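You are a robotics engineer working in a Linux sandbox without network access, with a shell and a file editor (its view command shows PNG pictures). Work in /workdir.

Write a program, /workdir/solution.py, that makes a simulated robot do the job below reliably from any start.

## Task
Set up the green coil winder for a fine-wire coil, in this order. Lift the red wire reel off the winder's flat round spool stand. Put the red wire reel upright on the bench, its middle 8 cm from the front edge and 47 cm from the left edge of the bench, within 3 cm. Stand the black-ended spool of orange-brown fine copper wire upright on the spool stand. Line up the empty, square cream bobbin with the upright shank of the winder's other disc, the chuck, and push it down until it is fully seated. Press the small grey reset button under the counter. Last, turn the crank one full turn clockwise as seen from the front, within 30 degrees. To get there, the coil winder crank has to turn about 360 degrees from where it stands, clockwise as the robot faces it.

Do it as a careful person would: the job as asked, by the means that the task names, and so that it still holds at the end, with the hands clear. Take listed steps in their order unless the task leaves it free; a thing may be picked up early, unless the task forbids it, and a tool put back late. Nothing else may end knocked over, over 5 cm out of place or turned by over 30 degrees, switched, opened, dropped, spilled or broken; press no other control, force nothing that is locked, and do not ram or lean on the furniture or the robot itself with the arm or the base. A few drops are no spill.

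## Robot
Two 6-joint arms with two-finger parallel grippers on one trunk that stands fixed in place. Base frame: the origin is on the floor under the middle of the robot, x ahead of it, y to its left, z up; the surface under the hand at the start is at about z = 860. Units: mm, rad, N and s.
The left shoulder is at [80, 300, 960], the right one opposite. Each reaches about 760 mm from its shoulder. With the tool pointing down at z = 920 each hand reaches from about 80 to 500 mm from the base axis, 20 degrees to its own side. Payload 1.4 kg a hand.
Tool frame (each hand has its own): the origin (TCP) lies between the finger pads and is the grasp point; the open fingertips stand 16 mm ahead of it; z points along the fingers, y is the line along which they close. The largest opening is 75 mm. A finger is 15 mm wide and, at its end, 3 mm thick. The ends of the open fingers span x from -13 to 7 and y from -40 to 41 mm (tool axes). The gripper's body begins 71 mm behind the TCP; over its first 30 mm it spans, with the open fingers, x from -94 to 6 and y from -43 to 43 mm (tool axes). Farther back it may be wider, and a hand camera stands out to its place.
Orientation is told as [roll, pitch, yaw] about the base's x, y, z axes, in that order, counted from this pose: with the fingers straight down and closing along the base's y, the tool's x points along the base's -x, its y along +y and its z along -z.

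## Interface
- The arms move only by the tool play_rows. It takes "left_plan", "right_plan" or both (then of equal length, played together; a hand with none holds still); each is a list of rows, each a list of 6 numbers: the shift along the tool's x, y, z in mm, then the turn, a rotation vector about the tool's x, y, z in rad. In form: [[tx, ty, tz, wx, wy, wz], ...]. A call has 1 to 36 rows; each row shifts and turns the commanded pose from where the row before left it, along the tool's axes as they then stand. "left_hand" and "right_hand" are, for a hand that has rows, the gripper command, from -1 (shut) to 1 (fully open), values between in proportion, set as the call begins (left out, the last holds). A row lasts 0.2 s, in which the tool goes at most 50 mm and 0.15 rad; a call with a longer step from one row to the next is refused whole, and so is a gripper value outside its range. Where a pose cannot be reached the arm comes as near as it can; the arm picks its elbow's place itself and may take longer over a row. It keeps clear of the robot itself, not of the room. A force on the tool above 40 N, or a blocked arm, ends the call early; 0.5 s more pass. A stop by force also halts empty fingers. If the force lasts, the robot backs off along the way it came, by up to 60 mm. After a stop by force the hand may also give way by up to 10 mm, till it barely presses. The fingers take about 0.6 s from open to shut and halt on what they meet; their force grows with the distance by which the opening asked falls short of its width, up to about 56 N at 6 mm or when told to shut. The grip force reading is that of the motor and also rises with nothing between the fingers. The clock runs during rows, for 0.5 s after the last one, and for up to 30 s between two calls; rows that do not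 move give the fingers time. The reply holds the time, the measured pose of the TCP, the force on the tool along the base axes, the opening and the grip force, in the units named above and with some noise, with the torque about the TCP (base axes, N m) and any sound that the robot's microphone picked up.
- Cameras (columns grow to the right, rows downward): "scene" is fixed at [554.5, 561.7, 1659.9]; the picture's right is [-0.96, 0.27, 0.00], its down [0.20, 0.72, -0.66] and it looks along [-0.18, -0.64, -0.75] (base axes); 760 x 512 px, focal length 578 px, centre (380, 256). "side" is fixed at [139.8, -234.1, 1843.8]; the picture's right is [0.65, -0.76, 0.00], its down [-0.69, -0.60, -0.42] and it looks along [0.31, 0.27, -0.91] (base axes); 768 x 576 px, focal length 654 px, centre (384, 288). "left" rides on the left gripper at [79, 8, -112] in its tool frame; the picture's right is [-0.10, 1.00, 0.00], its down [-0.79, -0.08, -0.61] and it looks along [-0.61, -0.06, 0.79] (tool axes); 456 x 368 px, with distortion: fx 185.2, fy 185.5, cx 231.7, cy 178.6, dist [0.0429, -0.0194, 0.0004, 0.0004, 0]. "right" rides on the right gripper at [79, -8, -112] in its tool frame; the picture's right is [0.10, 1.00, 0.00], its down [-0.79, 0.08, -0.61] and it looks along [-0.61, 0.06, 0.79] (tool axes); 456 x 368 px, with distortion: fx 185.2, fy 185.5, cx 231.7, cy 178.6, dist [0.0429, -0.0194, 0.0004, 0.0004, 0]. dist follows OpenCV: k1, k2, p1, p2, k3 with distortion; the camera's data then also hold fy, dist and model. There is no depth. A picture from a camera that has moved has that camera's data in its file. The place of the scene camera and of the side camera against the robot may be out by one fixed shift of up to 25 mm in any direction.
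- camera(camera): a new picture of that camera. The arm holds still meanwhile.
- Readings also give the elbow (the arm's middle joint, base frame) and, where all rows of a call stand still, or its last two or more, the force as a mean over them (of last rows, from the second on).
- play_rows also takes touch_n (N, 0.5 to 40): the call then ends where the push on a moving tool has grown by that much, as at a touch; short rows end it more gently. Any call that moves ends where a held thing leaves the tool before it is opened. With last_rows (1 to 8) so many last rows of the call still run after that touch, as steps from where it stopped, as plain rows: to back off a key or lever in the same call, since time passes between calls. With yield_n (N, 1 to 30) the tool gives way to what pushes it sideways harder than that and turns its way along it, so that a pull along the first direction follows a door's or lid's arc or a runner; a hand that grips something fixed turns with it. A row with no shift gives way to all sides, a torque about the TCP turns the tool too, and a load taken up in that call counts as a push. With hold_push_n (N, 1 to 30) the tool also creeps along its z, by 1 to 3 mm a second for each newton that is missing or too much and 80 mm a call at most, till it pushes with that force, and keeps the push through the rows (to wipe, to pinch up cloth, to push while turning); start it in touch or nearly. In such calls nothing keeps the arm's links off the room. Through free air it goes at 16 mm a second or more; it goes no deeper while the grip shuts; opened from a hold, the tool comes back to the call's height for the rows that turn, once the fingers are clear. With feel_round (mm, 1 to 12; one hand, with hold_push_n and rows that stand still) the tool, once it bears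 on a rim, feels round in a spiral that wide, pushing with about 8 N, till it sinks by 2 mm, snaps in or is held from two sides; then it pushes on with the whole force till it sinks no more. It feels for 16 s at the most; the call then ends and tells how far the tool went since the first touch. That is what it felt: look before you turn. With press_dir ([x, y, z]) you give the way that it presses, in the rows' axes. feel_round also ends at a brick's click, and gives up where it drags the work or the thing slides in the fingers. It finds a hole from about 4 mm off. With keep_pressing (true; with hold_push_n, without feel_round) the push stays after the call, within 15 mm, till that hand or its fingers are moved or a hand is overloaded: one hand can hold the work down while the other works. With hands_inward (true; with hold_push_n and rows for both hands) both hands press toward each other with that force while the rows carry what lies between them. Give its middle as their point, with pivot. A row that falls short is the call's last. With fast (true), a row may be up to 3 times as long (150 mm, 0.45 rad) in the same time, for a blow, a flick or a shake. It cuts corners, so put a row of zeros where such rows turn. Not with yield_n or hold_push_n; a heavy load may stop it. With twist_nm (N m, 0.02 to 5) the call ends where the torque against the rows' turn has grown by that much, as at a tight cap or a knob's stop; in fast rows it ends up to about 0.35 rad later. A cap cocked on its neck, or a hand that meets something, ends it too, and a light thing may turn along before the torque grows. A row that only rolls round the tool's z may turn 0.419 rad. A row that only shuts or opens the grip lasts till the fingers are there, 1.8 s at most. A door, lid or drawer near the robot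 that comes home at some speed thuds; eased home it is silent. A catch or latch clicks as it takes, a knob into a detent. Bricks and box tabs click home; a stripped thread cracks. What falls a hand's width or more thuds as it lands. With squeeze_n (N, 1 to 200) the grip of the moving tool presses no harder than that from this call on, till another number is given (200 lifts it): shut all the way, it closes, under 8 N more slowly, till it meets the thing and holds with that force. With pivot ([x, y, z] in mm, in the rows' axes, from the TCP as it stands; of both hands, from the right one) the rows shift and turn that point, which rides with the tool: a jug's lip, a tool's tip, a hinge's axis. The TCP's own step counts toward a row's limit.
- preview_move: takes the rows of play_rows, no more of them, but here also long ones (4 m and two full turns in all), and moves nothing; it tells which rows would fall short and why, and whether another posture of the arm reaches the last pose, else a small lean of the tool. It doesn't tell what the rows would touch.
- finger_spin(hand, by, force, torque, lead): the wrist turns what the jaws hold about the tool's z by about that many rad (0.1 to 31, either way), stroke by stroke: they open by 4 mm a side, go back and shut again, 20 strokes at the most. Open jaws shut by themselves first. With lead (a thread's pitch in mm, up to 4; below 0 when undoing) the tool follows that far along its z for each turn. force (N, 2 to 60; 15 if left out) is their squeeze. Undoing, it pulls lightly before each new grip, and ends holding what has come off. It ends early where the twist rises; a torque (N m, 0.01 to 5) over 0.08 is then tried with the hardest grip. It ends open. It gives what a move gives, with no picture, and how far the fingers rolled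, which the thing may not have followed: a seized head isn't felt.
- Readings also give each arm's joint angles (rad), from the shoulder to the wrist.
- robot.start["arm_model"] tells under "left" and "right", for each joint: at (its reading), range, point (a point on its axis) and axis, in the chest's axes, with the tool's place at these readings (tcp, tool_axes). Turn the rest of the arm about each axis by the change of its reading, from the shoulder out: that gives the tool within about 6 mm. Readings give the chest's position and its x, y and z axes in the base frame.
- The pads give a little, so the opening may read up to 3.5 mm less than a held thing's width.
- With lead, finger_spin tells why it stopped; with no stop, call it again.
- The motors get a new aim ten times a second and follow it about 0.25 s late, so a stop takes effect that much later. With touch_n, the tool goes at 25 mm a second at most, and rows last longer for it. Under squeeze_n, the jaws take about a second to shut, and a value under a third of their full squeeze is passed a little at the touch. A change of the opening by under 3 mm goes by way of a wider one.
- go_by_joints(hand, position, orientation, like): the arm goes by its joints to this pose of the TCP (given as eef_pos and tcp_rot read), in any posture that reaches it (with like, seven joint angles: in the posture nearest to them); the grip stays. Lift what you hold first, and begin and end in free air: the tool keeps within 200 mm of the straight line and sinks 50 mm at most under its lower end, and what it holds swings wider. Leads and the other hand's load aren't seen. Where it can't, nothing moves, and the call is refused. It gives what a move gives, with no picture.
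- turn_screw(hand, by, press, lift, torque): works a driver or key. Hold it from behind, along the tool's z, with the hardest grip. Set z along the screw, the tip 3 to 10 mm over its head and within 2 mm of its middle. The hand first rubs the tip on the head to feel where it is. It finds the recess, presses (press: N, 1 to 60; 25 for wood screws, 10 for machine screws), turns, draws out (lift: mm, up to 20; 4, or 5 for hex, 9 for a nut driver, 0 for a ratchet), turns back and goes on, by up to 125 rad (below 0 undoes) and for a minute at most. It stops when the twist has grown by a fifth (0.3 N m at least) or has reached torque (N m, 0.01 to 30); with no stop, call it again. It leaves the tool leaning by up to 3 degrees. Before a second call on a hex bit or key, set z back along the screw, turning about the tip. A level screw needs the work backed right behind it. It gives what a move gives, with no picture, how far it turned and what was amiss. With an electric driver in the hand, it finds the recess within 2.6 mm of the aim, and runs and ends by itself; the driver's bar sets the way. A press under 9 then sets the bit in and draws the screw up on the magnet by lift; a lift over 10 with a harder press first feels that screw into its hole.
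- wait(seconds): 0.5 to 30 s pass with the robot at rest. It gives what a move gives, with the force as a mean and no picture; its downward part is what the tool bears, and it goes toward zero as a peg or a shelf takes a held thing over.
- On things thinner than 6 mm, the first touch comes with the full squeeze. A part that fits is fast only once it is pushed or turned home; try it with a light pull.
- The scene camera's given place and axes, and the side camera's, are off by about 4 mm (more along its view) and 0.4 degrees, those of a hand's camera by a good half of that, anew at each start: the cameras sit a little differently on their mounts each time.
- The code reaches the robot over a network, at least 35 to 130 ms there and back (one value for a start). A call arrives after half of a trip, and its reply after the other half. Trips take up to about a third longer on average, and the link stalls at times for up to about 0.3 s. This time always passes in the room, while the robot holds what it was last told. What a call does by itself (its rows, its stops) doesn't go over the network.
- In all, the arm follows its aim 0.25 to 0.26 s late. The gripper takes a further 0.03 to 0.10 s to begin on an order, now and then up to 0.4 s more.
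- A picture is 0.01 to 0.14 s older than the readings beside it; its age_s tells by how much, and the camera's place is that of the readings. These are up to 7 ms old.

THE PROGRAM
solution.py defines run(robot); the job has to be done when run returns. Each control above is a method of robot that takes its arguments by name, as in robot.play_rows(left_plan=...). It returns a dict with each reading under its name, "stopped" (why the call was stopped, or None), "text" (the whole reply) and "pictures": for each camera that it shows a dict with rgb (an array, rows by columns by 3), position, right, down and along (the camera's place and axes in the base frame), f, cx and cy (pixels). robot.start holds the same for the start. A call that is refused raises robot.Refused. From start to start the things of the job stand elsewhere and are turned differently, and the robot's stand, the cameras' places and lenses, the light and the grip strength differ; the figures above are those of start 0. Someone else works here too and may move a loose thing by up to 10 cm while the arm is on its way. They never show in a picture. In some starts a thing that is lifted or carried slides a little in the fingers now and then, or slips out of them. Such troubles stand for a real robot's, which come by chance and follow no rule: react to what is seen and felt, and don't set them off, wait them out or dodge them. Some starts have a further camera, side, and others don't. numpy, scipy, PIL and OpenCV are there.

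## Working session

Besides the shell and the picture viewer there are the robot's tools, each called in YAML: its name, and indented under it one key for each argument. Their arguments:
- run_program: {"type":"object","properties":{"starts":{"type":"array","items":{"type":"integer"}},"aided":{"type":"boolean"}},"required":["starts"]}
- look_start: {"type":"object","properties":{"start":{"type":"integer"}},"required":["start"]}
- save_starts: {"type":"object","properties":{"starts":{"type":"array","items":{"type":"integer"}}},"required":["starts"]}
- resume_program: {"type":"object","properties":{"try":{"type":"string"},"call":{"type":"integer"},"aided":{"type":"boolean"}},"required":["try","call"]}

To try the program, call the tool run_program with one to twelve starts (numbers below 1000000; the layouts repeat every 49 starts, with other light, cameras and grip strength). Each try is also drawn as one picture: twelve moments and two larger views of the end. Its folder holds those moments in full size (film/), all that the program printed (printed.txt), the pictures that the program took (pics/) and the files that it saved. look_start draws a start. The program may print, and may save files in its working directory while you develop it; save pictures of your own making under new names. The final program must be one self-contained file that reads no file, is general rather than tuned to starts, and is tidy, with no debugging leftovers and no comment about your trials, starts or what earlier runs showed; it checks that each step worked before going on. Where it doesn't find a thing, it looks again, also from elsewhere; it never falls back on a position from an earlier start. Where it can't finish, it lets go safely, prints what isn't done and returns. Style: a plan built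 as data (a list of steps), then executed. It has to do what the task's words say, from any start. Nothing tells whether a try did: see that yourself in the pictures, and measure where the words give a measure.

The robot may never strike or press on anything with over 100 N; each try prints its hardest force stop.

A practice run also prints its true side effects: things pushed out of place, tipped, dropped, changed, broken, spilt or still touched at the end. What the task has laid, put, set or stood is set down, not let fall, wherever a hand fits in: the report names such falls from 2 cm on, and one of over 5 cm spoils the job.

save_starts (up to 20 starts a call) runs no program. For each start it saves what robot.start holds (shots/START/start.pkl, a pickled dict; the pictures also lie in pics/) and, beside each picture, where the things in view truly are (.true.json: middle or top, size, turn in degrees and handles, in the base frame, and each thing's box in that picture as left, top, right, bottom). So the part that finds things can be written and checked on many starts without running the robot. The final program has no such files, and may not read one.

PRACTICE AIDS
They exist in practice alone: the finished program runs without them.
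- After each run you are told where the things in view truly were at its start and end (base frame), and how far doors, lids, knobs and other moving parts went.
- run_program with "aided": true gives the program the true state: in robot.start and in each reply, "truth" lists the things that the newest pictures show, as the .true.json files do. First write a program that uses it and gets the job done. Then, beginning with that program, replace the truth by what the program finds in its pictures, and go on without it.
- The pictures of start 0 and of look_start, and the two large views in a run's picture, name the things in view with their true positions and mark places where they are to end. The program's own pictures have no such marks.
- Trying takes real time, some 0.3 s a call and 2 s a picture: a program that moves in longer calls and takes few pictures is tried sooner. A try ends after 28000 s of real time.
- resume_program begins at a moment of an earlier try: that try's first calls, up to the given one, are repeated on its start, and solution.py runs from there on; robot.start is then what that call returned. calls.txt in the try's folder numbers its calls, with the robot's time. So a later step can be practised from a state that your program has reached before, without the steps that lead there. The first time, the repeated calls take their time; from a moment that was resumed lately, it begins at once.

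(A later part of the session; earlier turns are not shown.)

```bash
cd /workdir; cat src/a_geom* src/b_shapes* src/c_vision*
```

```text
import contextlib
import functools
import itertools
from dataclasses import dataclass, field
from typing import Callable

import cv2
import numpy as np
from scipy.spatial.transform import Rotation

UP = np.array([0.0, 0.0, 1.0])
DOWN = np.diag([-1.0, 1.0, -1.0])


class Trouble(Exception):
    """Something did not go as it should."""


# ---------------------------------------------------------------- geometry

def unit(v):
    v = np.asarray(v, float)
    return v / np.maximum(np.linalg.norm(v, axis=-1, keepdims=True), 1e-9)


def dot(a, b):
    return (a * b).sum(-1)


def apart(a, b):
    return np.linalg.norm(a.p - b.p)


def wrapped(angle, period):
    return (angle + period / 2) % period - period / 2


def times(matrix, vector):
    return (matrix @ np.asarray(vector, float)[..., None])[..., 0]


def turn(vector):
    return Rotation.from_rotvec(np.reshape(vector, (-1, 3))).as_matrix().reshape(np.shape(vector) + (3,))


def turn_of(matrix):
    return Rotation.from_matrix(matrix.reshape(-1, 3, 3)).as_rotvec().reshape(matrix.shape[:-1])


def nearest_rotation(matrix):
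    u, _, v = np.linalg.svd(matrix)
    return u @ v


class Pose:
    """A place and a turn, or an array of them; poses chain with @ and carry points when called."""

    def __init__(self, p=(0, 0, 0), R=np.eye(3)):
        shape = np.broadcast_shapes(np.shape(p), np.shape(R)[:-1])
        self.p, self.R = np.broadcast_to(np.asarray(p, float), shape), np.broadcast_to(R, shape + (3,))

    def __matmul__(self, other):
        return Pose(self.p + times(self.R, other.p), self.R @ other.R)

    def __call__(self, points):
        origin = self.p if self.p.ndim == 1 else self.p[..., None, :]
        return np.asarray(points, float) @ self.R.swapaxes(-1, -2) + origin

    def __getitem__(self, index):
        return Pose(self.p[index], self.R[index])

    @property
    def inv(self):
        back = self.R.swapaxes(-1, -2)
        return Pose(-times(back, self.p), back)

    def moved(self, shift, spin=(0, 0, 0)):
        """Shifted, and turned about its own origin, along the outer axes."""
        return Pose(self.p + shift, turn(spin) @ self.R)

    def nudged(self, move):
        return self.moved(move[..., :3], move[..., 3:])

    def gap(self, other):
        """The shift and turn that lead from this pose to the other."""
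        return np.concatenate([other.p - self.p, turn_of(other.R @ self.R.swapaxes(-1, -2))], -1)

    @property
    def yaw(self):
        return np.degrees(np.arctan2(self.R[1, 0] - self.R[0, 1], self.R[0, 0] + self.R[1, 1]))


def standing(p, yaw=0.0):
    return Pose(p, turn(np.multiply.outer(np.radians(yaw), UP)))


def aimed(p, heading, tilt, bank=0.0):
    """Tool poses: the fingers tilted forward from straight down, toward a heading (degrees)."""
    values = np.stack(np.broadcast_arrays(*np.moveaxis(p, -1, 0), heading, bank, -np.asarray(tilt)), -1)
    R = Rotation.from_euler("ZXY", values[..., 3:].reshape(-1, 3), degrees=True).as_matrix() @ DOWN
    return Pose(values[..., :3], R.reshape(values.shape[:-1] + (3, 3)))


class Block:
    """A box between two corners. Its paint names the colour that it shows."""

    def __init__(self, low, high, paint=None):
        self.mid, self.half = np.add(low, high) / 2, np.abs(np.subtract(high, low)) / 2
        self.paint = paint

    def distance(self, points):
        d = np.abs(points - self.mid) - self.half
        return np.linalg.norm(np.maximum(d, 0), axis=-1) + np.minimum(d.max(-1), 0)

    def hit(self, eye, rays):
        rays = np.where(np.abs(rays) < 1e-9, 1e-9, rays)
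        a, b = (self.mid - self.half - eye) / rays, (self.mid + self.half - eye) / rays
        enter, leave = np.minimum(a, b).max(-1), np.maximum(a, b).min(-1)
        return np.where((enter < leave) & (enter > 0), enter, np.inf)

    def edges(self, eye, step):
        axes = np.eye(3)
        for k in range(3):
            i, j = (k + 1) % 3, (k + 2) % 3
            along = spaced(self.half[k], step)[:, None] * axes[k]
            for a, b in itertools.product((-1, 1), repeat=2):
                at = self.mid + a * self.half[i] * axes[i] + b * self.half[j] * axes[j]
                if a * (eye - at)[i] > 0 or b * (eye - at)[j] > 0:
                    yield at + along, np.tile(axes[k], (len(along), 1))


class Drum:
    """A cylinder from its foot along one of the axes."""

    def __init__(self, foot, radius, length, paint=None, axis=2):
        self.axis = np.eye(3)[axis]
        self.across = np.delete(np.eye(3), axis, 0)
        self.mid = np.add(foot, self.axis * length / 2)
        self.radius, self.half, self.paint = radius, abs(length) / 2, paint

    def distance(self, points):
        q = points - self.mid
        a = np.linalg.norm(q @ self.across.T, axis=-1) - self.radius
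        b = np.abs(q @ self.axis) - self.half
        return np.hypot(np.maximum(a, 0), np.maximum(b, 0)) + np.minimum(np.maximum(a, b), 0)

    def hit(self, eye, rays):
        o, d = self.across @ (eye - self.mid), rays @ self.across.T
        a, b = np.maximum((d * d).sum(-1), 1e-12), d @ o
        root = np.sqrt(np.maximum(b * b - a * (o @ o - self.radius ** 2), 0))
        rise, level = rays @ self.axis, (eye - self.mid) @ self.axis
        rise = np.where(np.abs(rise) < 1e-9, 1e-9, rise)
        low, high = (-self.half - level) / rise, (self.half - level) / rise
        enter = np.maximum((-b - root) / a, np.minimum(low, high))
        leave = np.minimum((-b + root) / a, np.maximum(low, high))
        return np.where((enter < leave) & (enter > 0), enter, np.inf)

    def edges(self, eye, step):
        angle = spaced(np.pi, step / self.radius)
        out = np.c_[np.cos(angle), np.sin(angle)] @ self.across
        for end in (-1, 1):
            rim = self.mid + end * self.half * self.axis + self.radius * out
            seen = (((eye - rim) * out).sum(-1) > 0) | (end * (eye - rim) @ self.axis > 0)
            yield rim[seen], np.cross(self.axis, out)[seen]
        o = self.across @ (eye - self.mid)
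        if np.linalg.norm(o) > self.radius:
            along = spaced(self.half, step)[:, None] * self.axis
            for side in (-1, 1):
                a = np.arctan2(o[1], o[0]) + side * np.arccos(self.radius / np.linalg.norm(o))
                at = self.mid + self.radius * np.array([np.cos(a), np.sin(a)]) @ self.across
                yield at + along, np.tile(self.axis, (len(along), 1))


def spaced(half, step):
    count = int(2 * half / step)
    return (np.arange(count) + 0.5 - count / 2) * 2 * half / max(count, 1)


class Shape:
    """A thing made of blocks and drums, in its own frame."""

    def __init__(self, *parts):
        self.parts = parts
        self.hues = np.array([HUES.get(part.paint, 0) for part in parts] + [0])

    def distance(self, points):
        return np.min([part.distance(points) for part in self.parts], axis=0)

    def hit(self, eye, rays):
        """How far each ray goes, and the part that it meets (-1 for none)."""
        far = np.array([part.hit(eye, rays) for part in self.parts])
        return far.min(0), np.where(np.isfinite(far.min(0)), far.argmin(0), -1)

    def outline(self, eye, pixel):
        """Visible edge points, their tangents, and the step in hue across each."""
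        step = max(3 * pixel * np.linalg.norm(eye - self.parts[0].mid), 1.5)
        found = [edge for part in self.parts for edge in part.edges(eye, step)]
        points, tangents = (np.concatenate(x) for x in zip(*found))
        rays = unit(points - eye)
        across = 0.3 * pixel * unit(np.cross(rays, tangents))
        depth = np.linalg.norm(points - eye, axis=1)
        apart = np.diff(np.floor(np.cumsum(np.linalg.norm(np.cross(rays, tangents), axis=1))), prepend=0) > 0
        seen = apart & (self.hit(eye, rays)[0] > depth - 0.3)
        (_, before), (_, after) = self.hit(eye, rays - across), self.hit(eye, rays + across)
        hue = np.sign(self.hues[after] - self.hues[before])
        return points[seen], tangents[seen], hue[seen]


# ---------------------------------------------------------------- the things
# The winder's frame has its origin on the bench under the chuck, x away from
# the robot and z up. A loose thing's origin is its middle, and its z its axis.

HUES = {"green": 1, "red": -1, "orange": -1}
CHUCK = np.array([0.0, 0.0, 127.0])
STAND = np.array([20.0, -135.0, 124.0])
BUTTON = np.array([-86.0, 5.0, 38.0])
CRANK_AXLE = np.array([-130.0, -120.0, 75.0])
CRANK_HANDLE = np.array([0.0, 0.0, -50.0])

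CRANK = Shape(Drum((31, 0, -50), 9.8, -52.5, axis=0), Drum((33.5, 0, -8), 3.9, -38))
CHUCK_BARS = Shape(*[Block((s * 28, -15.3, 127), (s * 30.6, 15.3, 134)) for s in (-1, 1)],
                   *[Block((-15.3, s * 28, 127), (15.3, s * 30.6, 134)) for s in (-1, 1)])
FITTINGS = (Drum((20, -135, 121), 47.4, 3), Drum((71, -70, 120), 2.8, 30), Drum((-80, -120, 75), 8.6, -22.6, axis=0),
            *[Drum((20 + a * 33.3, -135 + b * 33.3, 124), 2.1, 16) for a in (-1, 1) for b in (-1, 1)])
WINDER = Shape(
    Block((-79, -189.5, 6.5), (80.3, 69.3, 119.5), "green"),
    Block((-80.2, -189.8, 6.2), (-79.8, 70, 120.3)),
    Block((-80.3, -185.9, 8), (-80.2, 66.3, 116.3), "green"),
    Block((-80.8, -27.3, 60.3), (-80, 38, 91.4)),
    Block((-86, -3, 33), (-80, 13, 43)),
    Drum((0, 0, 121.2), 42, 5.8),
    Drum((0, 0, 127), 7.3, 15),
    *FITTINGS,
)
HOUSING = Shape(Block((-81, -190, 0), (81, 70, 121)), Block((-55, -215, 0), (55, 95, 12)),
                Drum((0, 0, 120), 42, 14), Drum((0, 0, 127), 8, 30), *FITTINGS)


def crank_at(angle):
    """The crank's pose, so many degrees clockwise from hanging down."""
    return Pose(CRANK_AXLE, turn(np.multiply.outer(np.radians(angle), [1, 0, 0])))


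@dataclass(eq=False)
class Thing:
    """A loose thing: two flanges with a core between them, gripped at some depth under its top."""

    name: str
    shape: Shape
    paint: str
    width: float
    height: float
    depth: float
    weight: float
    square: bool = False

    def on(self, point, yaw=0.0, lying=False):
        """Its pose as it stands on a point, or lies there on its side."""
        rest = Pose(UP * self.width / 2, turn([0, np.pi / 2, 0])) if lying else Pose(UP * self.height / 2)
        return standing(point, yaw) @ rest

    def askew(self, a, b):
        """By how many degrees it looks turned from one pose to the other."""
        cosines = np.abs(a.R.T @ b.R)
        return np.degrees(np.arccos(min(cosines[2, 2], cosines[0].max() if self.square else 1)))


def wound(name, paint, flange, wire, height, depth, weight):
    flanges = [Drum((0, 0, end * height / 2), flange, -end * 2.5) for end in (-1, 1)]
    shape = Shape(Drum((0, 0, 2.5 - height / 2), wire, height - 5, paint), *flanges)
    return Thing(name, shape, paint, 2 * flange, height, depth, weight)


REEL = wound("red wire reel", "red", 29.7, 25, 35, 12, 2.0)
SPOOL = wound("fine wire spool", "orange", 31.8, 26.8, 50, 15, 4.0)
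BOBBIN = Thing("bobbin", Shape(Block((-13, -13, -19.7), (13, 13, 19.7), "cream"),
                               *[Block((-25, -25, end * 19.7), (25, 25, end * 22.5), "cream") for end in (-1, 1)],
                               Block((-9, -9, -22.55), (9, 9, 22.55))), "cream", 50, 45, 12, 0.2, square=True)
THINGS = (REEL, SPOOL, BOBBIN)


def finger(width, side):
    """The corners of one finger in the tool's frame."""
    corners = np.array([(7, 0, 16), (-9, 0, 15), (7, 3, 15), (-14, 0, 0), (7, 8, -10),
                        (-42, 0, -36), (7, 22, -55), (7, 24, -70), (7, 0, -70), (-42, 0, -70)], float)
    return (corners + [0, width / 2, 0]) * [1, side, 1]


class Wire:
    """An outline given as chains of corners, for what is always seen from one place."""

    hues = np.zeros(1)

    def __init__(self, *chains):
        pieces = [(np.array(a), np.subtract(b, a)) for chain in chains for a, b in zip(chain, chain[1:])]
        runs = [(a + d / 2 + spaced(np.linalg.norm(d) / 2, 1.5)[:, None] * unit(d), unit(d)) for a, d in pieces]
        self.points = np.concatenate([points for points, _ in runs])
        self.tangents = np.concatenate([np.tile(d, (len(points), 1)) for points, d in runs])

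    def outline(self, eye, pixel):
        return self.points, self.tangents, np.zeros(len(self.points))


FINGER_EDGE = [(6.5, 22.9, -50), (6.5, 16.9, -35), (6.5, 10.3, -20), (6.5, 6.3, -8), (6.5, 1.9, 15.5),
               (-2.3, 0, 15), (-19, 0, 0), (-26.5, 0, -14), (-35.5, 0, -26)]
OPEN_FINGERS = Wire(*[[(x, side * (37.5 + y), z) for x, y, z in FINGER_EDGE] for side in (-1, 1)])


# ---------------------------------------------------------------- pictures

class View:
    """A picture with its camera's pose, and the images that edges are sought in."""

    def __init__(self, picture):
        self.rgb = np.asarray(picture["rgb"], np.float32)
        axes = np.array([picture["right"], picture["down"], picture["along"]], float).T
        self.pose = Pose(picture["position"], nearest_rotation(axes))
        self.focal = np.array([picture["f"], picture.get("fy", picture["f"])])
        self.centre = np.array([picture["cx"], picture["cy"]]) - 0.5
        self.lens = np.array(picture.get("dist", np.zeros(5)), float)
        self.free = np.ones(self.rgb.shape[:2], np.float32)
        soft = cv2.GaussianBlur(self.rgb, (0, 0), 0.7)
        light = cv2.GaussianBlur(self.rgb.mean(2), (0, 0), 3.0) + 15
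        hue = soft @ np.array([-0.62, 1.0, -0.38], np.float32)
        self.soft, self.hue = soft, hue / (soft.mean(2) + 15)
        self.hue_slope = np.dstack(slopes(cv2.GaussianBlur(hue, (0, 0), 0.8))) / light[..., None]
        yellow = cv2.GaussianBlur(soft @ np.array([0.5, 0.5, -1.0], np.float32), (0, 0), 0.7)
        gx, gy = slopes(np.dstack([soft / 3 ** 0.5, 2 * yellow]).astype(np.float32))
        self.tensor = np.dstack([(gx * gx - gy * gy).sum(2), 2 * (gx * gy).sum(2)]) / light[..., None] ** 2

    def project(self, points):
        """Pixels of points in space; those out of the lens's field land far outside."""
        c = self.pose.inv(points)
        xy = c[..., :2] / np.maximum(c[..., 2:], 1e-3)
        x, y = xy[..., 0], xy[..., 1]
        r2 = np.minimum(x * x + y * y, 3.0)
        k1, k2, p1, p2 = self.lens[:4]
        skew = np.stack([2 * p1 * x * y + p2 * (r2 + 2 * x * x), p1 * (r2 + 2 * y * y) + 2 * p2 * x * y], -1)
        return np.clip((xy * (1 + k1 * r2 + k2 * r2 * r2)[..., None] + skew) * self.focal + self.centre, -9e3, 9e3)

    def rays(self, pixels):
        xy = (np.asarray(pixels, float).reshape(-1, 1, 2) - self.centre) / self.focal
        xy = cv2.undistortPoints(xy, np.eye(3), self.lens).reshape(-1, 2)
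        return unit(np.c_[xy, np.ones(len(xy))]) @ self.pose.R.T

    def on_level(self, pixels, level):
        rays = self.rays(pixels)
        return self.pose.p + rays * ((level - self.pose.p[2]) / rays[:, 2:])

    def hide_gripper(self, tool, width):
        """Mark the pixels that the camera's own gripper covers."""
        body = [(x, y, z) for x in (7, -94) for y in (-64, 64) for z in (-66, -118)]
        for corners in (finger(width, -1), finger(width, 1), body):
            pixels = self.project(tool(corners))
            if corners is body:
                pixels = np.r_[pixels, pixels + [0, 400]]
            cv2.fillConvexPoly(self.free, cv2.convexHull(np.round(pixels).astype(np.int32)), 0)
        self.free = cv2.erode(self.free, np.ones((7, 7)))

    def shows(self, paint):
        """How surely each pixel has this paint, from 0 to 1."""
        red, green, blue = np.log(self.soft + 4).transpose(2, 0, 1)
        warm, yellow = red - green, green - blue
        bright = green - np.median(green[self.free > 0])
        margins = {"green": [(-0.1 - warm) / 0.08, (yellow + 0.1) / 0.1, (0.35 - yellow) / 0.1],
                   "red": [(warm - 0.35) / 0.25, (0.4 - yellow) / 0.15],
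                   "orange": [(warm - 0.3) / 0.15, (yellow - 0.4) / 0.25, (yellow - warm + 0.1) / 0.25],
                   "cream": [(0.15 - np.abs(warm)) / 0.05, yellow / 0.05, (0.35 - yellow) / 0.1, bright / 0.5]}
        return np.clip(np.min(margins[paint], axis=0), 0, 1) * self.free

    def edge_strength(self, pixels, normals, hue):
        """How clear the expected edge is at each pixel; about 1 for a good one."""
        nx, ny = normals[..., 0], normals[..., 1]
        tensor, slope = sample(self.tensor, pixels), sample(self.hue_slope, pixels)
        plain = np.sqrt(np.maximum(tensor[..., 0] * (nx * nx - ny * ny) + tensor[..., 1] * 2 * nx * ny, 0)) / 0.08
        across, along = slope[..., 0] * nx + slope[..., 1] * ny, slope[..., 0] * ny - slope[..., 1] * nx
        coloured = np.maximum(hue * across - 0.7 * np.abs(along), 0) / 0.03
        return plain * np.where(hue == 0, 1, np.minimum(2 * coloured, 1))


def slopes(image):
    return cv2.Scharr(image, -1, 1, 0) / 32, cv2.Scharr(image, -1, 0, 1) / 32


def sample(image, pixels):
    """The image at these pixels, interpolated; zero outside."""
    flat = np.asarray(pixels, np.float32).reshape(-1, 2)
    padded = np.resize(flat, (len(flat) // 1024 + 1, 1024, 2))
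    values = cv2.remap(image, padded, None, cv2.INTER_LINEAR).reshape((-1,) + image.shape[2:])
    return values[:len(flat)].reshape(np.shape(pixels)[:-1] + image.shape[2:])


def visible_edges(view, shape, pose, others=()):
    """Edge points of a shape that the view should show: points, tangents, hue steps."""
    points, tangents, hue = shape.outline(pose.inv(view.pose.p), 1 / view.focal[0])
    points, tangents = pose(points), tangents @ pose.R.T
    seen = sample(view.free, view.project(points)) > 0.99
    sight = points - view.pose.p
    for other, place in others:
        seen &= other.hit(place.inv(view.pose.p), unit(sight) @ place.R)[0] > np.linalg.norm(sight, axis=1) - 1
    return points[seen], tangents[seen], hue[seen]


def pixels_and_normals(view, points, tangents):
    pixels = view.project(points)
    along = unit(view.project(points + 0.5 * tangents) - pixels)
    return pixels, np.stack([-along[..., 1], along[..., 0]], -1)


@dataclass
class Fit:
    pose: Pose
    support: float = 0.0
    count: int = 0
    information: np.ndarray = field(default_factory=lambda: np.zeros((6, 6)))

    @property
    def merit(self):
        return self.support * np.sqrt(self.count)


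def fit(views, shape, pose, slack, reaches, pivot=None, others=(), start=None):
    """Move a shape till its edges lie on those in the views.

    slack is the covariance of the shift (mm) and turn (rad, about the pivot) that is to be
    expected; reaches are the search ranges in pixels, from coarse to fine.
    """
    pivot = pose.p if pivot is None else pivot
    stiffness, result = np.linalg.inv(slack), Fit(pose)
    move = Pose(pivot).gap((start or pose) @ pose.inv @ Pose(pivot))

    def placed():
        return Pose(pivot).moved(move[:3], move[3:]) @ Pose(-pivot) @ pose

    for reach in reaches:
        now, rows, gaps, weights = placed(), [], [], []
        offsets = np.arange(-reach - 0.5, reach + 0.6, 0.5)
        for view in views:
            points, tangents, hue = visible_edges(view, shape, now, others)
            if reach > 3:
                keep = (hue != 0) | (not shape.hues.any())
                points, tangents, hue = points[keep], tangents[keep], hue[keep]
            pixels, normals = pixels_and_normals(view, points, tangents)
            line = pixels[:, None] + offsets[:, None] * normals[:, None]
            strength = view.edge_strength(line, normals[:, None], hue[:, None]) * (sample(view.free, line) > 0.99)
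            low, mid, high = strength[:, :-2], strength[:, 1:-1], strength[:, 2:]
            clear = np.tanh(mid) * ((mid >= low) & (mid > high) & (mid > 0.3))
            best = np.argmax(clear * np.exp(-(offsets[1:-1] / reach) ** 2), axis=1)
            low, mid, high, clear = (x[np.arange(len(best)), best] for x in (low, mid, high, clear))
            gaps.append(offsets[best + 1] + 0.25 * np.clip((high - low) / np.maximum(2 * mid - low - high, 1e-6), -1, 1))
            weights.append(clear)
            pull = np.stack([((view.project(points + d) - pixels) * normals).sum(1) for d in np.eye(3)], 1)
            rows.append(np.c_[pull, np.cross(points - pivot - move[:3], pull)])
        rows, gaps, weights = np.concatenate(rows), np.concatenate(gaps), np.concatenate(weights)
        if len(rows) < 8:
            return Fit(pose)
        step = np.zeros(6)
        for scale in np.geomspace(reach, max(reach / 4, 0.6), 5):
            weight = weights / (1 + ((gaps - rows @ step) / scale) ** 2) ** 2 / max(reach / 2, 1) ** 2
            information = (rows.T * weight) @ rows
            step = np.linalg.solve(information + stiffness, rows.T @ (weight * gaps) - stiffness @ move)
        move += step
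        matched = weights * (np.abs(gaps - rows @ step) < 1.0)
        result = Fit(placed(), matched.mean(), int((matched > 0).sum()), information)
    return result


def guesses(view, shape, pose, slack, pivot=None, others=(), count=4):
    """Poses within the slack at which the shape's outline roughly lies on edges."""
    pivot = pose.p if pivot is None else pivot
    points, tangents, hue = visible_edges(view, shape, pose, others)
    keep = np.flatnonzero((hue != 0) | (not shape.hues.any()))
    if len(keep) < 8:
        return [pose]
    keep = keep[::len(keep) // 150 + 1]
    points, hue, (_, normals) = points[keep], hue[keep], pixels_and_normals(view, points[keep], tangents[keep])
    if shape.hues.any():
        marked = np.clip(view.hue * shape.hues.sum().clip(-1, 1) / 0.15, 0, 1)
        edges, wanted = np.dstack(slopes(marked)), normals * (hue * shape.hues.sum().clip(-1, 1))[:, None]
    else:
        edges = view.tensor / (np.linalg.norm(view.tensor, axis=2, keepdims=True) + 0.004)
        wanted = np.c_[normals[:, 0] ** 2 - normals[:, 1] ** 2, 2 * normals[:, 0] * normals[:, 1]]
    edges = edges * view.free[..., None]
    dice, root = np.random.default_rng(0), np.linalg.cholesky(slack)
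    draws = dice.normal(size=(1500, 6)) * 1.2
    for blur, jitter in ((6, 0.35), (4, 0.2), (2.5, 0.1), (1.5, 0.0)):
        moves = draws @ root.T
        moved = (points - pivot) @ Rotation.from_rotvec(moves[:, 3:]).as_matrix().transpose(0, 2, 1)
        met = sample(cv2.GaussianBlur(edges, (0, 0), blur), view.project(moved + pivot + moves[:, None, :3]))
        score = (met * wanted).sum(2).mean(1)
        order = np.argsort(0.004 * score.max() * (draws ** 2).sum(1) - score)
        draws = (draws[order[:50]] + jitter * dice.normal(size=(20, 50, 6))).reshape(-1, 6)
    return [Pose(pivot).moved(m[:3], m[3:]) @ Pose(-pivot) @ pose for m in moves[order[:5 * count:5]]]


def locate(view, shape, pose, slack, pivot=None, others=()):
    """The best fit of a shape that may be far from where it is expected."""

    def best(starts, reaches):
        fits = [fit([view], shape, pose, slack, reaches, pivot, others, start) for start in starts]
        return max(fits, key=lambda f: f.merit)

    rough = best([pose] + guesses(view, shape, pose, slack, pivot, others), (5, 3, 2)).pose
    sight = 0.03 * (rough.p - view.pose.p)
    return best([rough.moved(shift) for shift in (0, sight, -sight, 2.5 * UP, -2.5 * UP)], (2, 1.5, 1.5))


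def spread(shift, spin, axes=np.eye(3)):
    """A covariance from the expected shifts (mm) and turns (degrees) along each of three axes."""
    sizes = np.kron(np.eye(2), axes) * np.r_[np.broadcast_to(shift, 3), np.radians(np.broadcast_to(spin, 3))]
    return sizes @ sizes.T
```

```bash
cd /workdir; cat src/d_finding* src/e_linkage* src/f_arm*
```

```text
# ---------------------------------------------------------------- finding things

def level_grid(low, high, step, level):
    x, y = np.meshgrid(np.arange(low[0], high[0], step), np.arange(low[1], high[1], step), indexing="ij")
    return np.stack([x, y, np.full_like(x, level)], -1).astype(float)


def patches(view, paint, size, grid, count):
    """The points of a level grid at which the clearest patches of a paint and size are seen."""
    step = grid[1, 0, 0] - grid[0, 0, 0]
    marked = sample(view.shows(paint), view.project(grid))
    blob = cv2.GaussianBlur(marked, (0, 0), size / step / 4) - cv2.GaussianBlur(marked, (0, 0), size / step / 1.5)
    peaks = (blob > 0.03) & (blob == cv2.dilate(blob, np.ones((int(size / step / 2) | 1,) * 2)))
    return grid[peaks][np.argsort(-blob[peaks])[:count]]


def find_winder(view, level):
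    """The winder's pose in the view's own frame, tried on the largest green patches within reach."""
    middle, fits = WINDER.parts[0].mid, [Fit(Pose())]
    mask = cv2.morphologyEx((view.shows("green") > 0.7).astype(np.uint8), cv2.MORPH_OPEN, np.ones((5, 5)))
    outlines = cv2.findContours(mask, cv2.RETR_EXTERNAL, cv2.CHAIN_APPROX_SIMPLE)[0]
    for outline in sorted(outlines, key=cv2.contourArea, reverse=True)[:3]:
        m = cv2.moments(cv2.convexHull(outline))
        spot = view.on_level([m["m10"] / m["m00"], m["m01"] / m["m00"]], level + middle[2])[0]
        if np.linalg.norm(spot[:2]) < 1200:
            fits.append(locate(view, WINDER, Pose(spot - middle), spread((25, 25, 15), (0.4, 0.4, 4))))
    return max(fits, key=lambda f: f.merit)


def likeness(view, thing, found, others=()):
    """How well the picture shows the thing at a fitted pose, in outline and in paint; about 0.5 when clearly."""
    span = np.linspace(-0.8, 0.8, 36) * thing.width
    pixels = view.project(found.pose.p + (np.stack(np.meshgrid(span, span), -1).reshape(-1, 2) @ view.pose.R.T[:2]))
    pixels = pixels[sample(view.free, pixels) > 0.99]
    if len(pixels) < 200:
        return 0.0
    rays = view.rays(pixels)
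    far, part = thing.shape.hit(found.pose.inv(view.pose.p), rays @ found.pose.R)
    painted = np.array([p.paint == thing.paint for p in thing.shape.parts] + [False])[part]
    for other, place in others:
        painted &= other.hit(place.inv(view.pose.p), rays @ place.R)[0] > far
    if min(painted.sum(), (part < 0).sum(), (part > 0).sum()) < 30:
        return 0.0
    shown = sample(view.shows(thing.paint), pixels)
    contrast = max(shown[painted].mean() - shown[part < 0].mean(), 0)
    if thing.paint != "cream":
        contrast *= 1 - np.median(sample(view.shows("cream"), pixels[part > 0]))
    return found.support * np.sqrt(contrast)


def resemblance(view, thing, place, slack, others):
    """How much the view shows the thing near a pose, and its pose there."""
    found = locate(view, thing.shape, place, slack, others=others)
    return likeness(view, thing, found, others), found.pose


def recognise(view, thing, point, fallen, others):
    """How much the view shows the thing resting near a point, and its pose. One that has fallen may lean or lie."""
    yaws, spin = ((0, 45), 20) if thing.square else ((0,), 0.1)
    rests = [(1.0, thing.on(point, yaw), spread((14, 14, 2), (1.5, 1.5, spin))) for yaw in yaws]
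    if fallen:
        rests += [(0.92, thing.on(point + 6 * UP, yaw), spread((14, 14, 5), (15, 15, spin))) for yaw in yaws]
        rests += [(0.92, thing.on(point, yaw, True), spread((14, 14, 3), (4, 4, 15))) for yaw in range(0, 180, 30)]
    found = [(odds, *resemblance(view, thing, place, slack, others)) for odds, place, slack in rests]
    return max(found, key=lambda one: one[0] * one[1])[1:]


def search(view, thing, level, low, high, fallen, others):
    """The poses in which the thing seems to rest on a level."""
    rise = thing.height * (0.8 if thing.square else 0.3)
    points = patches(view, thing.paint, thing.width, level_grid(low, high, 4, level + rise), 3) - rise * UP
    return [place for score, place in (recognise(view, thing, point, fallen, others) for point in points) if score > 0.3]


def colour_changes(view, axis, offsets, span):
    """How much the colour changes across lines on the bench's plane, piece by piece, and how well each piece shows."""
    grid = np.zeros((len(offsets), len(span), 3))
    grid[..., axis], grid[..., 1 - axis] = offsets[:, None], span
    pixels = view.project(grid)
    seen = (sample(view.free, pixels) > 0.99) & (HOUSING.hit(view.pose.p, unit(grid - view.pose.p))[1] < 0)
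    colour = np.log(sample(view.soft, pixels) + 10)
    colour += 2 * (colour - colour.mean(2, keepdims=True))
    change = np.linalg.norm(cv2.filter2D(colour, -1, np.sign(np.arange(-8.0, 9))[:, None] / 8), axis=2)
    area = np.abs(np.linalg.det(np.stack(np.gradient(pixels, axis=(0, 1)), -1)))
    return cv2.dilate(change, np.ones((5, 1))), cv2.erode(seen.astype(np.uint8), np.ones((17, 1))) * np.minimum(area, 6)


def bench_edge(views, axis, offsets, span):
    """The first line on the way out where the colour changes along most of its length; None if it shows too poorly."""
    change, weight = map(np.hstack, zip(*(colour_changes(view, axis, offsets, span) for view in views)))
    order = np.argsort(change, axis=1)
    change, weight = np.take_along_axis(change, order, 1), np.take_along_axis(weight, order, 1).cumsum(1)
    low = change[np.arange(len(change)), (weight >= weight[:, -1:] / 4).argmax(1)]
    first = np.argmax(low > 0.2)
    if low[first] <= 0.2 or weight[first, -1] < 80:
        return None
    return np.average(offsets[first:first + 16], weights=low[first:first + 16] ** 4)


def turned_to(views, shape, placed, angles, period, others):
    """The angle, from these on, at which a part that turns fits clearly best; None if there is none."""
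    axis = unit(placed(0).gap(placed(1))[3:])

    def fitted(angle, reaches):
        found = fit(views, shape, placed(angle), spread(1.0, 0.2 + 6 * np.abs(axis)), reaches, others=others)
        return angle + np.degrees(placed(angle).gap(found.pose)[3:] @ axis), found.merit

    ends, merits = np.transpose([fitted(angle, (5, 3, 2)) for angle in angles])
    best = ends[merits.argmax()]
    rival = merits[np.abs(wrapped(ends - best, period)) > 15].max(initial=0)
    return fitted(best, (2, 1.5, 1.5))[0] if merits.max() > max(3.1, 1.25 * rival) else None


# ---------------------------------------------------------------- the arms

class Linkage:
    """One arm's geometry: a turn about the vertical, three parallel hinges, a swivel and a roll."""

    def __init__(self, start, hand):
        model, used = start["arm_model"][hand], [0, 1, 3, 4, 5, 6]
        chest = Pose(start["chest position"], np.transpose(start["chest axes"]))
        tool = chest @ Pose(model["tcp"], nearest_rotation(np.transpose(model["tool_axes"])))
        points, axes = chest(model["point"])[used], (np.array(model["axis"]) @ chest.R.T)[used]
        wrist = points[5] + axes[5] * dot(points[4] - points[5], axes[5])
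        self.wrist = tool.inv(wrist)
        self.foot = np.r_[points[0, :2], points[1, 2]]
        self.lengths = np.linalg.norm(np.diff([self.foot, *points[1:4], wrist], axis=0), axis=1)
        angles, _, own_axes, _ = self.posture(tool)
        ends = (np.array(model["range"])[used].T - np.array(model["at"])[used]) * np.sign(dot(axes, own_axes))
        self.low, self.high = angles + ends.min(0), angles + ends.max(0)

    def posture(self, tool):
        """Joint angles, points on the axes, the axes, and the reach to spare, for any number of tool poses."""
        offset, upper, fore, link = self.lengths
        wrist, fingers = tool.p + tool.R @ self.wrist, tool.R[..., 2]
        out = unit((wrist - self.foot) * [1, 1, 0])
        side = np.cross(UP, out)
        swivel = unit(np.cross(fingers, side))
        last = np.cross(side, swivel)
        shoulder, hinge = self.foot + offset * out, wrist - link * last
        span = np.linalg.norm(hinge - shoulder, axis=-1)
        rise = np.arctan2((hinge - shoulder)[..., 2], dot(hinge - shoulder, out))
        first = rise + np.arccos(np.clip((span ** 2 + upper ** 2 - fore ** 2) / (2 * span * upper), -1, 1))
        second = rise - np.arccos(np.clip((span ** 2 + fore ** 2 - upper ** 2) / (2 * span * fore), -1, 1))
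        elbow = shoulder + upper * (np.cos(first)[..., None] * out + np.sin(first)[..., None] * UP)
        angles = np.stack([np.arctan2(out[..., 1], out[..., 0]), -first, first - second,
                           second - np.arctan2(last[..., 2], dot(last, out)),
                           np.arcsin(np.clip(dot(fingers, side), -1, 1)),
                           np.arctan2(dot(swivel, tool.R[..., 1]), -dot(swivel, tool.R[..., 0]))], -1)
        points = np.stack([self.foot + 0 * out, shoulder, elbow, hinge, wrist, wrist], -2)
        axes = np.stack([UP + 0 * out, side, side, side, swivel, fingers], -2)
        return angles, points, axes, upper + fore - span

    def room(self, tool):
        """How far the poses are from the arm's limits, in mm of reach or half degrees of a joint."""
        angles, _, _, spare = self.posture(tool)
        return np.minimum(spare, 2 * np.degrees(np.minimum(angles - self.low, self.high - angles).min(-1)))

    def state(self, tool):
        """The joint angles, the Jacobian and the torques of the arm's own weight (N m)."""
        angles, points, axes, _ = self.posture(tool)
        middles = (points[..., 1:, :] + np.concatenate([points[..., 2:, :], tool.p[..., None, :]], -2)) / 2
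        weights = np.triu(np.tile([13, 10, 4, 3.5, 6.5], (6, 1)), -1) / 1000
        torques = dot(np.cross(UP, weights @ middles - weights.sum(1)[:, None] * points), axes)
        jacobian = np.concatenate([np.cross(axes, tool.p[..., None, :] - points), axes], -1).swapaxes(-1, -2)
        return angles, jacobian, torques


class Calibration:
    """A Kalman filter for the gap between the pose that an arm reads and the one that it has.

    Its state holds joint offsets, sag under weight, a shift of the base, a shift and turn of the
    tool, and a local rest that fades as the joints move on.
    """

    SIZES = np.r_[np.radians([1.5, 2.5, 3, 3, 2.5, 3.5]), np.radians([0.01, 0.1, 0.3, 0.4, 1.0, 0.1]),
                  [12] * 3, [3] * 3, np.radians([0.4] * 3), [1.3] * 3, np.radians([0.3] * 3)]
    LOCAL = np.arange(len(SIZES)) >= 21

    def __init__(self, link, reading):
        self.link, self.angles = link, link.state(reading)[0]
        self.mean, self.covariance = np.zeros(len(self.SIZES)), np.eye(len(self.SIZES))
        self.learn(reading, np.linalg.inv(spread(14, 4)), np.zeros(6))

    def terms(self, reading):
        """How each part of the state moves the tool, and how much of each is left at this reading."""
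        angles, jacobian, torques = self.link.state(reading)
        outer = np.broadcast_to(np.eye(6), jacobian.shape)
        own = np.zeros(jacobian.shape)
        own[..., :3, :3] = own[..., 3:, 3:] = reading.R
        effect = np.concatenate([jacobian, jacobian * torques[..., None, :], outer[..., :3], own, outer], -1)
        left = np.exp(-np.linalg.norm(angles - self.angles, axis=-1) / 1.2 - 0.03)
        return effect * self.SIZES, np.where(self.LOCAL, left[..., None], 1.0)

    def gap(self, reading):
        effect, left = self.terms(reading)
        return times(effect, left * self.mean)

    def doubt(self, reading):
        """The covariance of that gap."""
        effect, left = self.terms(reading)
        return effect @ (self.covariance * np.outer(left, left) + np.diag(1 - left ** 2)) @ effect.T

    def learn(self, reading, information, pull):
        """Take in a measurement of the gap's error, in information form."""
        effect, left = self.terms(reading)
        prior = self.covariance * np.outer(left, left) + np.diag(1 - left ** 2)
        self.covariance = np.linalg.inv(np.linalg.inv(prior) + effect.T @ information @ effect)
        self.mean = left * self.mean + self.covariance @ effect.T @ pull
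        self.angles = self.link.state(reading)[0]


def length(move):
    """The size of a shift and turn, as far as it moves the hand's parts."""
    return np.maximum(np.linalg.norm(move[..., :3], axis=-1), 250 * np.linalg.norm(move[..., 3:], axis=-1))


class Arm:
    """An arm with its hand and camera, moved by the pose that its fingers truly have."""

    FRICTION = np.radians([0.18, 0.14, 0.52, 0.44, 0.3, 0.26])
    FRICTION_PER_LOAD = np.radians([0, 0.063, 0, 0, 0, 0])
    STIFFNESS = np.array([80, 80, 80, 40, 10, 10]) * 1000.0

    def __init__(self, robot, hand):
        self.robot, self.hand = robot, hand
        self.link = Linkage(robot.start, hand)
        self.take(robot.start)
        self.rest()
        self.calibration = Calibration(self.link, self.reading)
        self.mount = self.reading.inv @ View(robot.start["pictures"][hand]).pose
        self.base, self.fingers, self.finger_fits = Pose(), Pose(), []
        self.held = self.grip = self.span = None
        self.clicks = 0

    def take(self, reply):
        turned = Rotation.from_euler("xyz", reply[f"{self.hand}_tcp_rot"]).as_matrix()
        self.reading = Pose(reply[f"{self.hand}_eef_pos"], turned @ DOWN)
        self.width = reply[f"{self.hand}_width"]

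    def rest(self):
        """Note that the arm is commanded to just where it is."""
        self.command, self.lead, self.trim, self.push = self.reading, np.zeros(6), np.zeros(6), np.zeros(3)

    @property
    def pose(self):
        return self.base @ self.reading.nudged(self.calibration.gap(self.reading)) @ self.fingers

    def reading_for(self, pose):
        wanted = reading = self.base.inv @ pose @ self.fingers.inv
        for _ in range(2):
            reading = wanted.nudged(-self.calibration.gap(reading))
        return reading

    def room(self, pose):
        wanted = self.base.inv @ pose @ self.fingers.inv
        return self.link.room(wanted.nudged(-self.calibration.gap(wanted)))

    def doubt(self, pose):
        """How far the fingers may be from a pose that they are sent to (mm)."""
        return np.sqrt(np.trace(self.calibration.doubt(self.reading_for(pose))[:3, :3]))

    def play(self, commands, steps, **options):
        """Send the arm through these commanded poses, by at most so many mm a row to each."""
        rows, last = [], self.command
        for command, step in zip(commands, steps):
            move = last.gap(command)
            count = int(length(move) / min(step, 36)) + 1
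            for _ in range(count):
                rows.append((move.reshape(2, 3) @ last.R / count).ravel().tolist())
                last = last.nudged(move / count)
        for first in range(0, len(rows), 36):
            try:
                reply = self.robot.play_rows(**{f"{self.hand}_plan": rows[first:first + 36]}, **options)
            except self.robot.Refused as refusal:
                raise Trouble(f"a move of the {self.hand} arm was refused: {refusal}")
            self.take(reply)
            self.clicks += str(reply.get("heard")).count("click")
            for row in rows[first:first + 36]:
                self.command = self.command @ Pose(row[:3], turn(row[3:]))
            if reply["stopped"] or "out of reach" in reply["text"]:
                self.regain()
                raise Trouble(f"the {self.hand} arm was stopped: {reply['stopped'] or 'out of reach'}")

    def regain(self):
        """Rows count from the commanded pose, which a stop leaves unknown: command one close by anew."""
        self.rest()
        for back in (3, 10, 25):
            pose = self.reading.moved(back * unit(self.link.foot - self.reading.p))
            with contextlib.suppress(self.robot.Refused):
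                self.take(self.robot.go_by_joints(hand=self.hand, position=pose.p.tolist(),
                                                  orientation=Rotation.from_matrix(pose.R @ DOWN).as_euler("xyz").tolist()))
                self.command = pose
                return

    def command_for(self, reading):
        """The joints are soft: the command must lead by their friction and by the push that is wanted."""
        jacobian = self.link.state(reading)[1]
        return reading.nudged(self.trim + jacobian @ (self.lead + self.push @ jacobian[:3] / self.STIFFNESS))

    def follow(self, path, push=None):
        """Move along an array of poses, while the hand's push (N) changes to the one given."""
        aims = self.reading_for(path)
        if self.link.room(aims).min() < min(self.link.room(self.reading), 0) - 2:
            raise Trouble(f"the {self.hand} arm does not reach that far")
        aims = Pose(np.r_[[self.reading.p], aims.p], np.r_[[self.reading.R], aims.R])
        angles, _, torques = self.link.state(aims)
        frictions = self.FRICTION + self.FRICTION_PER_LOAD * np.abs(torques)
        steps = length(aims[:-1].gap(aims[1:]))
        pushes = np.linspace(self.push, self.push if push is None else push, len(angles))
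        commands = []
        for k in range(1, len(angles)):
            self.lead = np.clip(self.lead + 6 * (angles[k] - angles[k - 1]), -frictions[k], frictions[k])
            self.push, self.trim = pushes[k], self.trim * np.exp(-steps[k - 1] / 100)
            commands.append(self.command_for(aims[k]))
        self.play(commands + commands[-1:], [*(1.2 * steps + 4), 4])

    def slide(self, goal, step=10, start=None, push=None):
        """Move in a straight line, by so many mm a row."""
        start = start or self.pose
        move = start.gap(goal)
        count = int(length(move) / step) + 1
        self.follow(start.nudged(np.linspace(0, 1, count + 1)[1:, None] * move), push)

    def bear(self, push):
        """Change the hand's push without moving it."""
        self.slide(self.pose, push=push)

    def near(self, goal, within):
        miss = self.pose.gap(goal)
        return max(np.linalg.norm(miss[:3]), 90 * np.linalg.norm(miss[3:])) < within

    def settle(self, goal, within=2.5):
        """In free air, take out what is left of the way to a pose."""
        for share in (0.0, 0.6, 0.6):
            if not self.near(goal, within):
                self.trim = self.trim + share * self.pose.gap(goal)
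                self.slide(goal, 4)

    def weigh(self, goal):
        """Take the sag below a pose for load, and bear it."""
        rise = self.link.state(self.reading)[1][2]
        self.slide(goal, start=goal, push=self.push + UP * (goal.p - self.pose.p)[2] / (rise ** 2 / self.STIFFNESS).sum())

    def open_to(self, width, **options):
        self.play([self.command], [1], **{f"{self.hand}_hand": 2 * min(width, 75) / 75 - 1}, **options)

    def shut(self, force):
        """Shut the fingers. What turns between them as they close may seem to leave them, so they try twice."""
        try:
            self.open_to(0, squeeze_n=force)
        except Trouble:
            self.open_to(0, squeeze_n=force)

    def look(self, others=()):
        """A view from the hand's camera. Where it shows the winder, the arm learns where it is."""
        view = View(self.robot.camera(camera=self.hand)["pictures"][self.hand])
        self.reading, view.pose = view.pose @ self.mount.inv, self.mount
        if self.width > 73.5 and len(self.finger_fits) < 5:
            self.finger_fits.append(locate(view, OPEN_FINGERS, Pose(), spread(2.5, 0.2), self.mount.p))
            best = sorted(self.finger_fits, key=lambda f: -f.support)[:3]
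            self.fingers = Pose(np.median([f.pose.p for f in best], axis=0))
        view.hide_gripper(self.fingers, self.width)
        view.pose = self.pose @ self.fingers.inv @ self.mount
        if self.held:
            others = [*others, (self.held.shape, self.pose @ self.grip)]
        outer = np.kron(np.eye(2), self.base.R)
        slack = outer @ self.calibration.doubt(self.reading) @ outer.T * 2 + spread(1, 0.2)
        tool = self.pose @ self.fingers.inv
        found = locate(view, WINDER, Pose(), slack, tool.p, others)
        view.aligned = found.support > 0.3 and found.count > 50
        if view.aligned:
            pull = (found.information + np.linalg.inv(slack)) @ tool.gap(found.pose.inv @ tool)
            blunt = outer.T @ np.linalg.inv(5 * np.eye(6) + found.information @ spread(0.3, 0.05))
            self.calibration.learn(self.reading, blunt @ found.information @ outer, blunt @ pull)
            view.pose = self.pose @ self.fingers.inv @ self.mount
        return view
```

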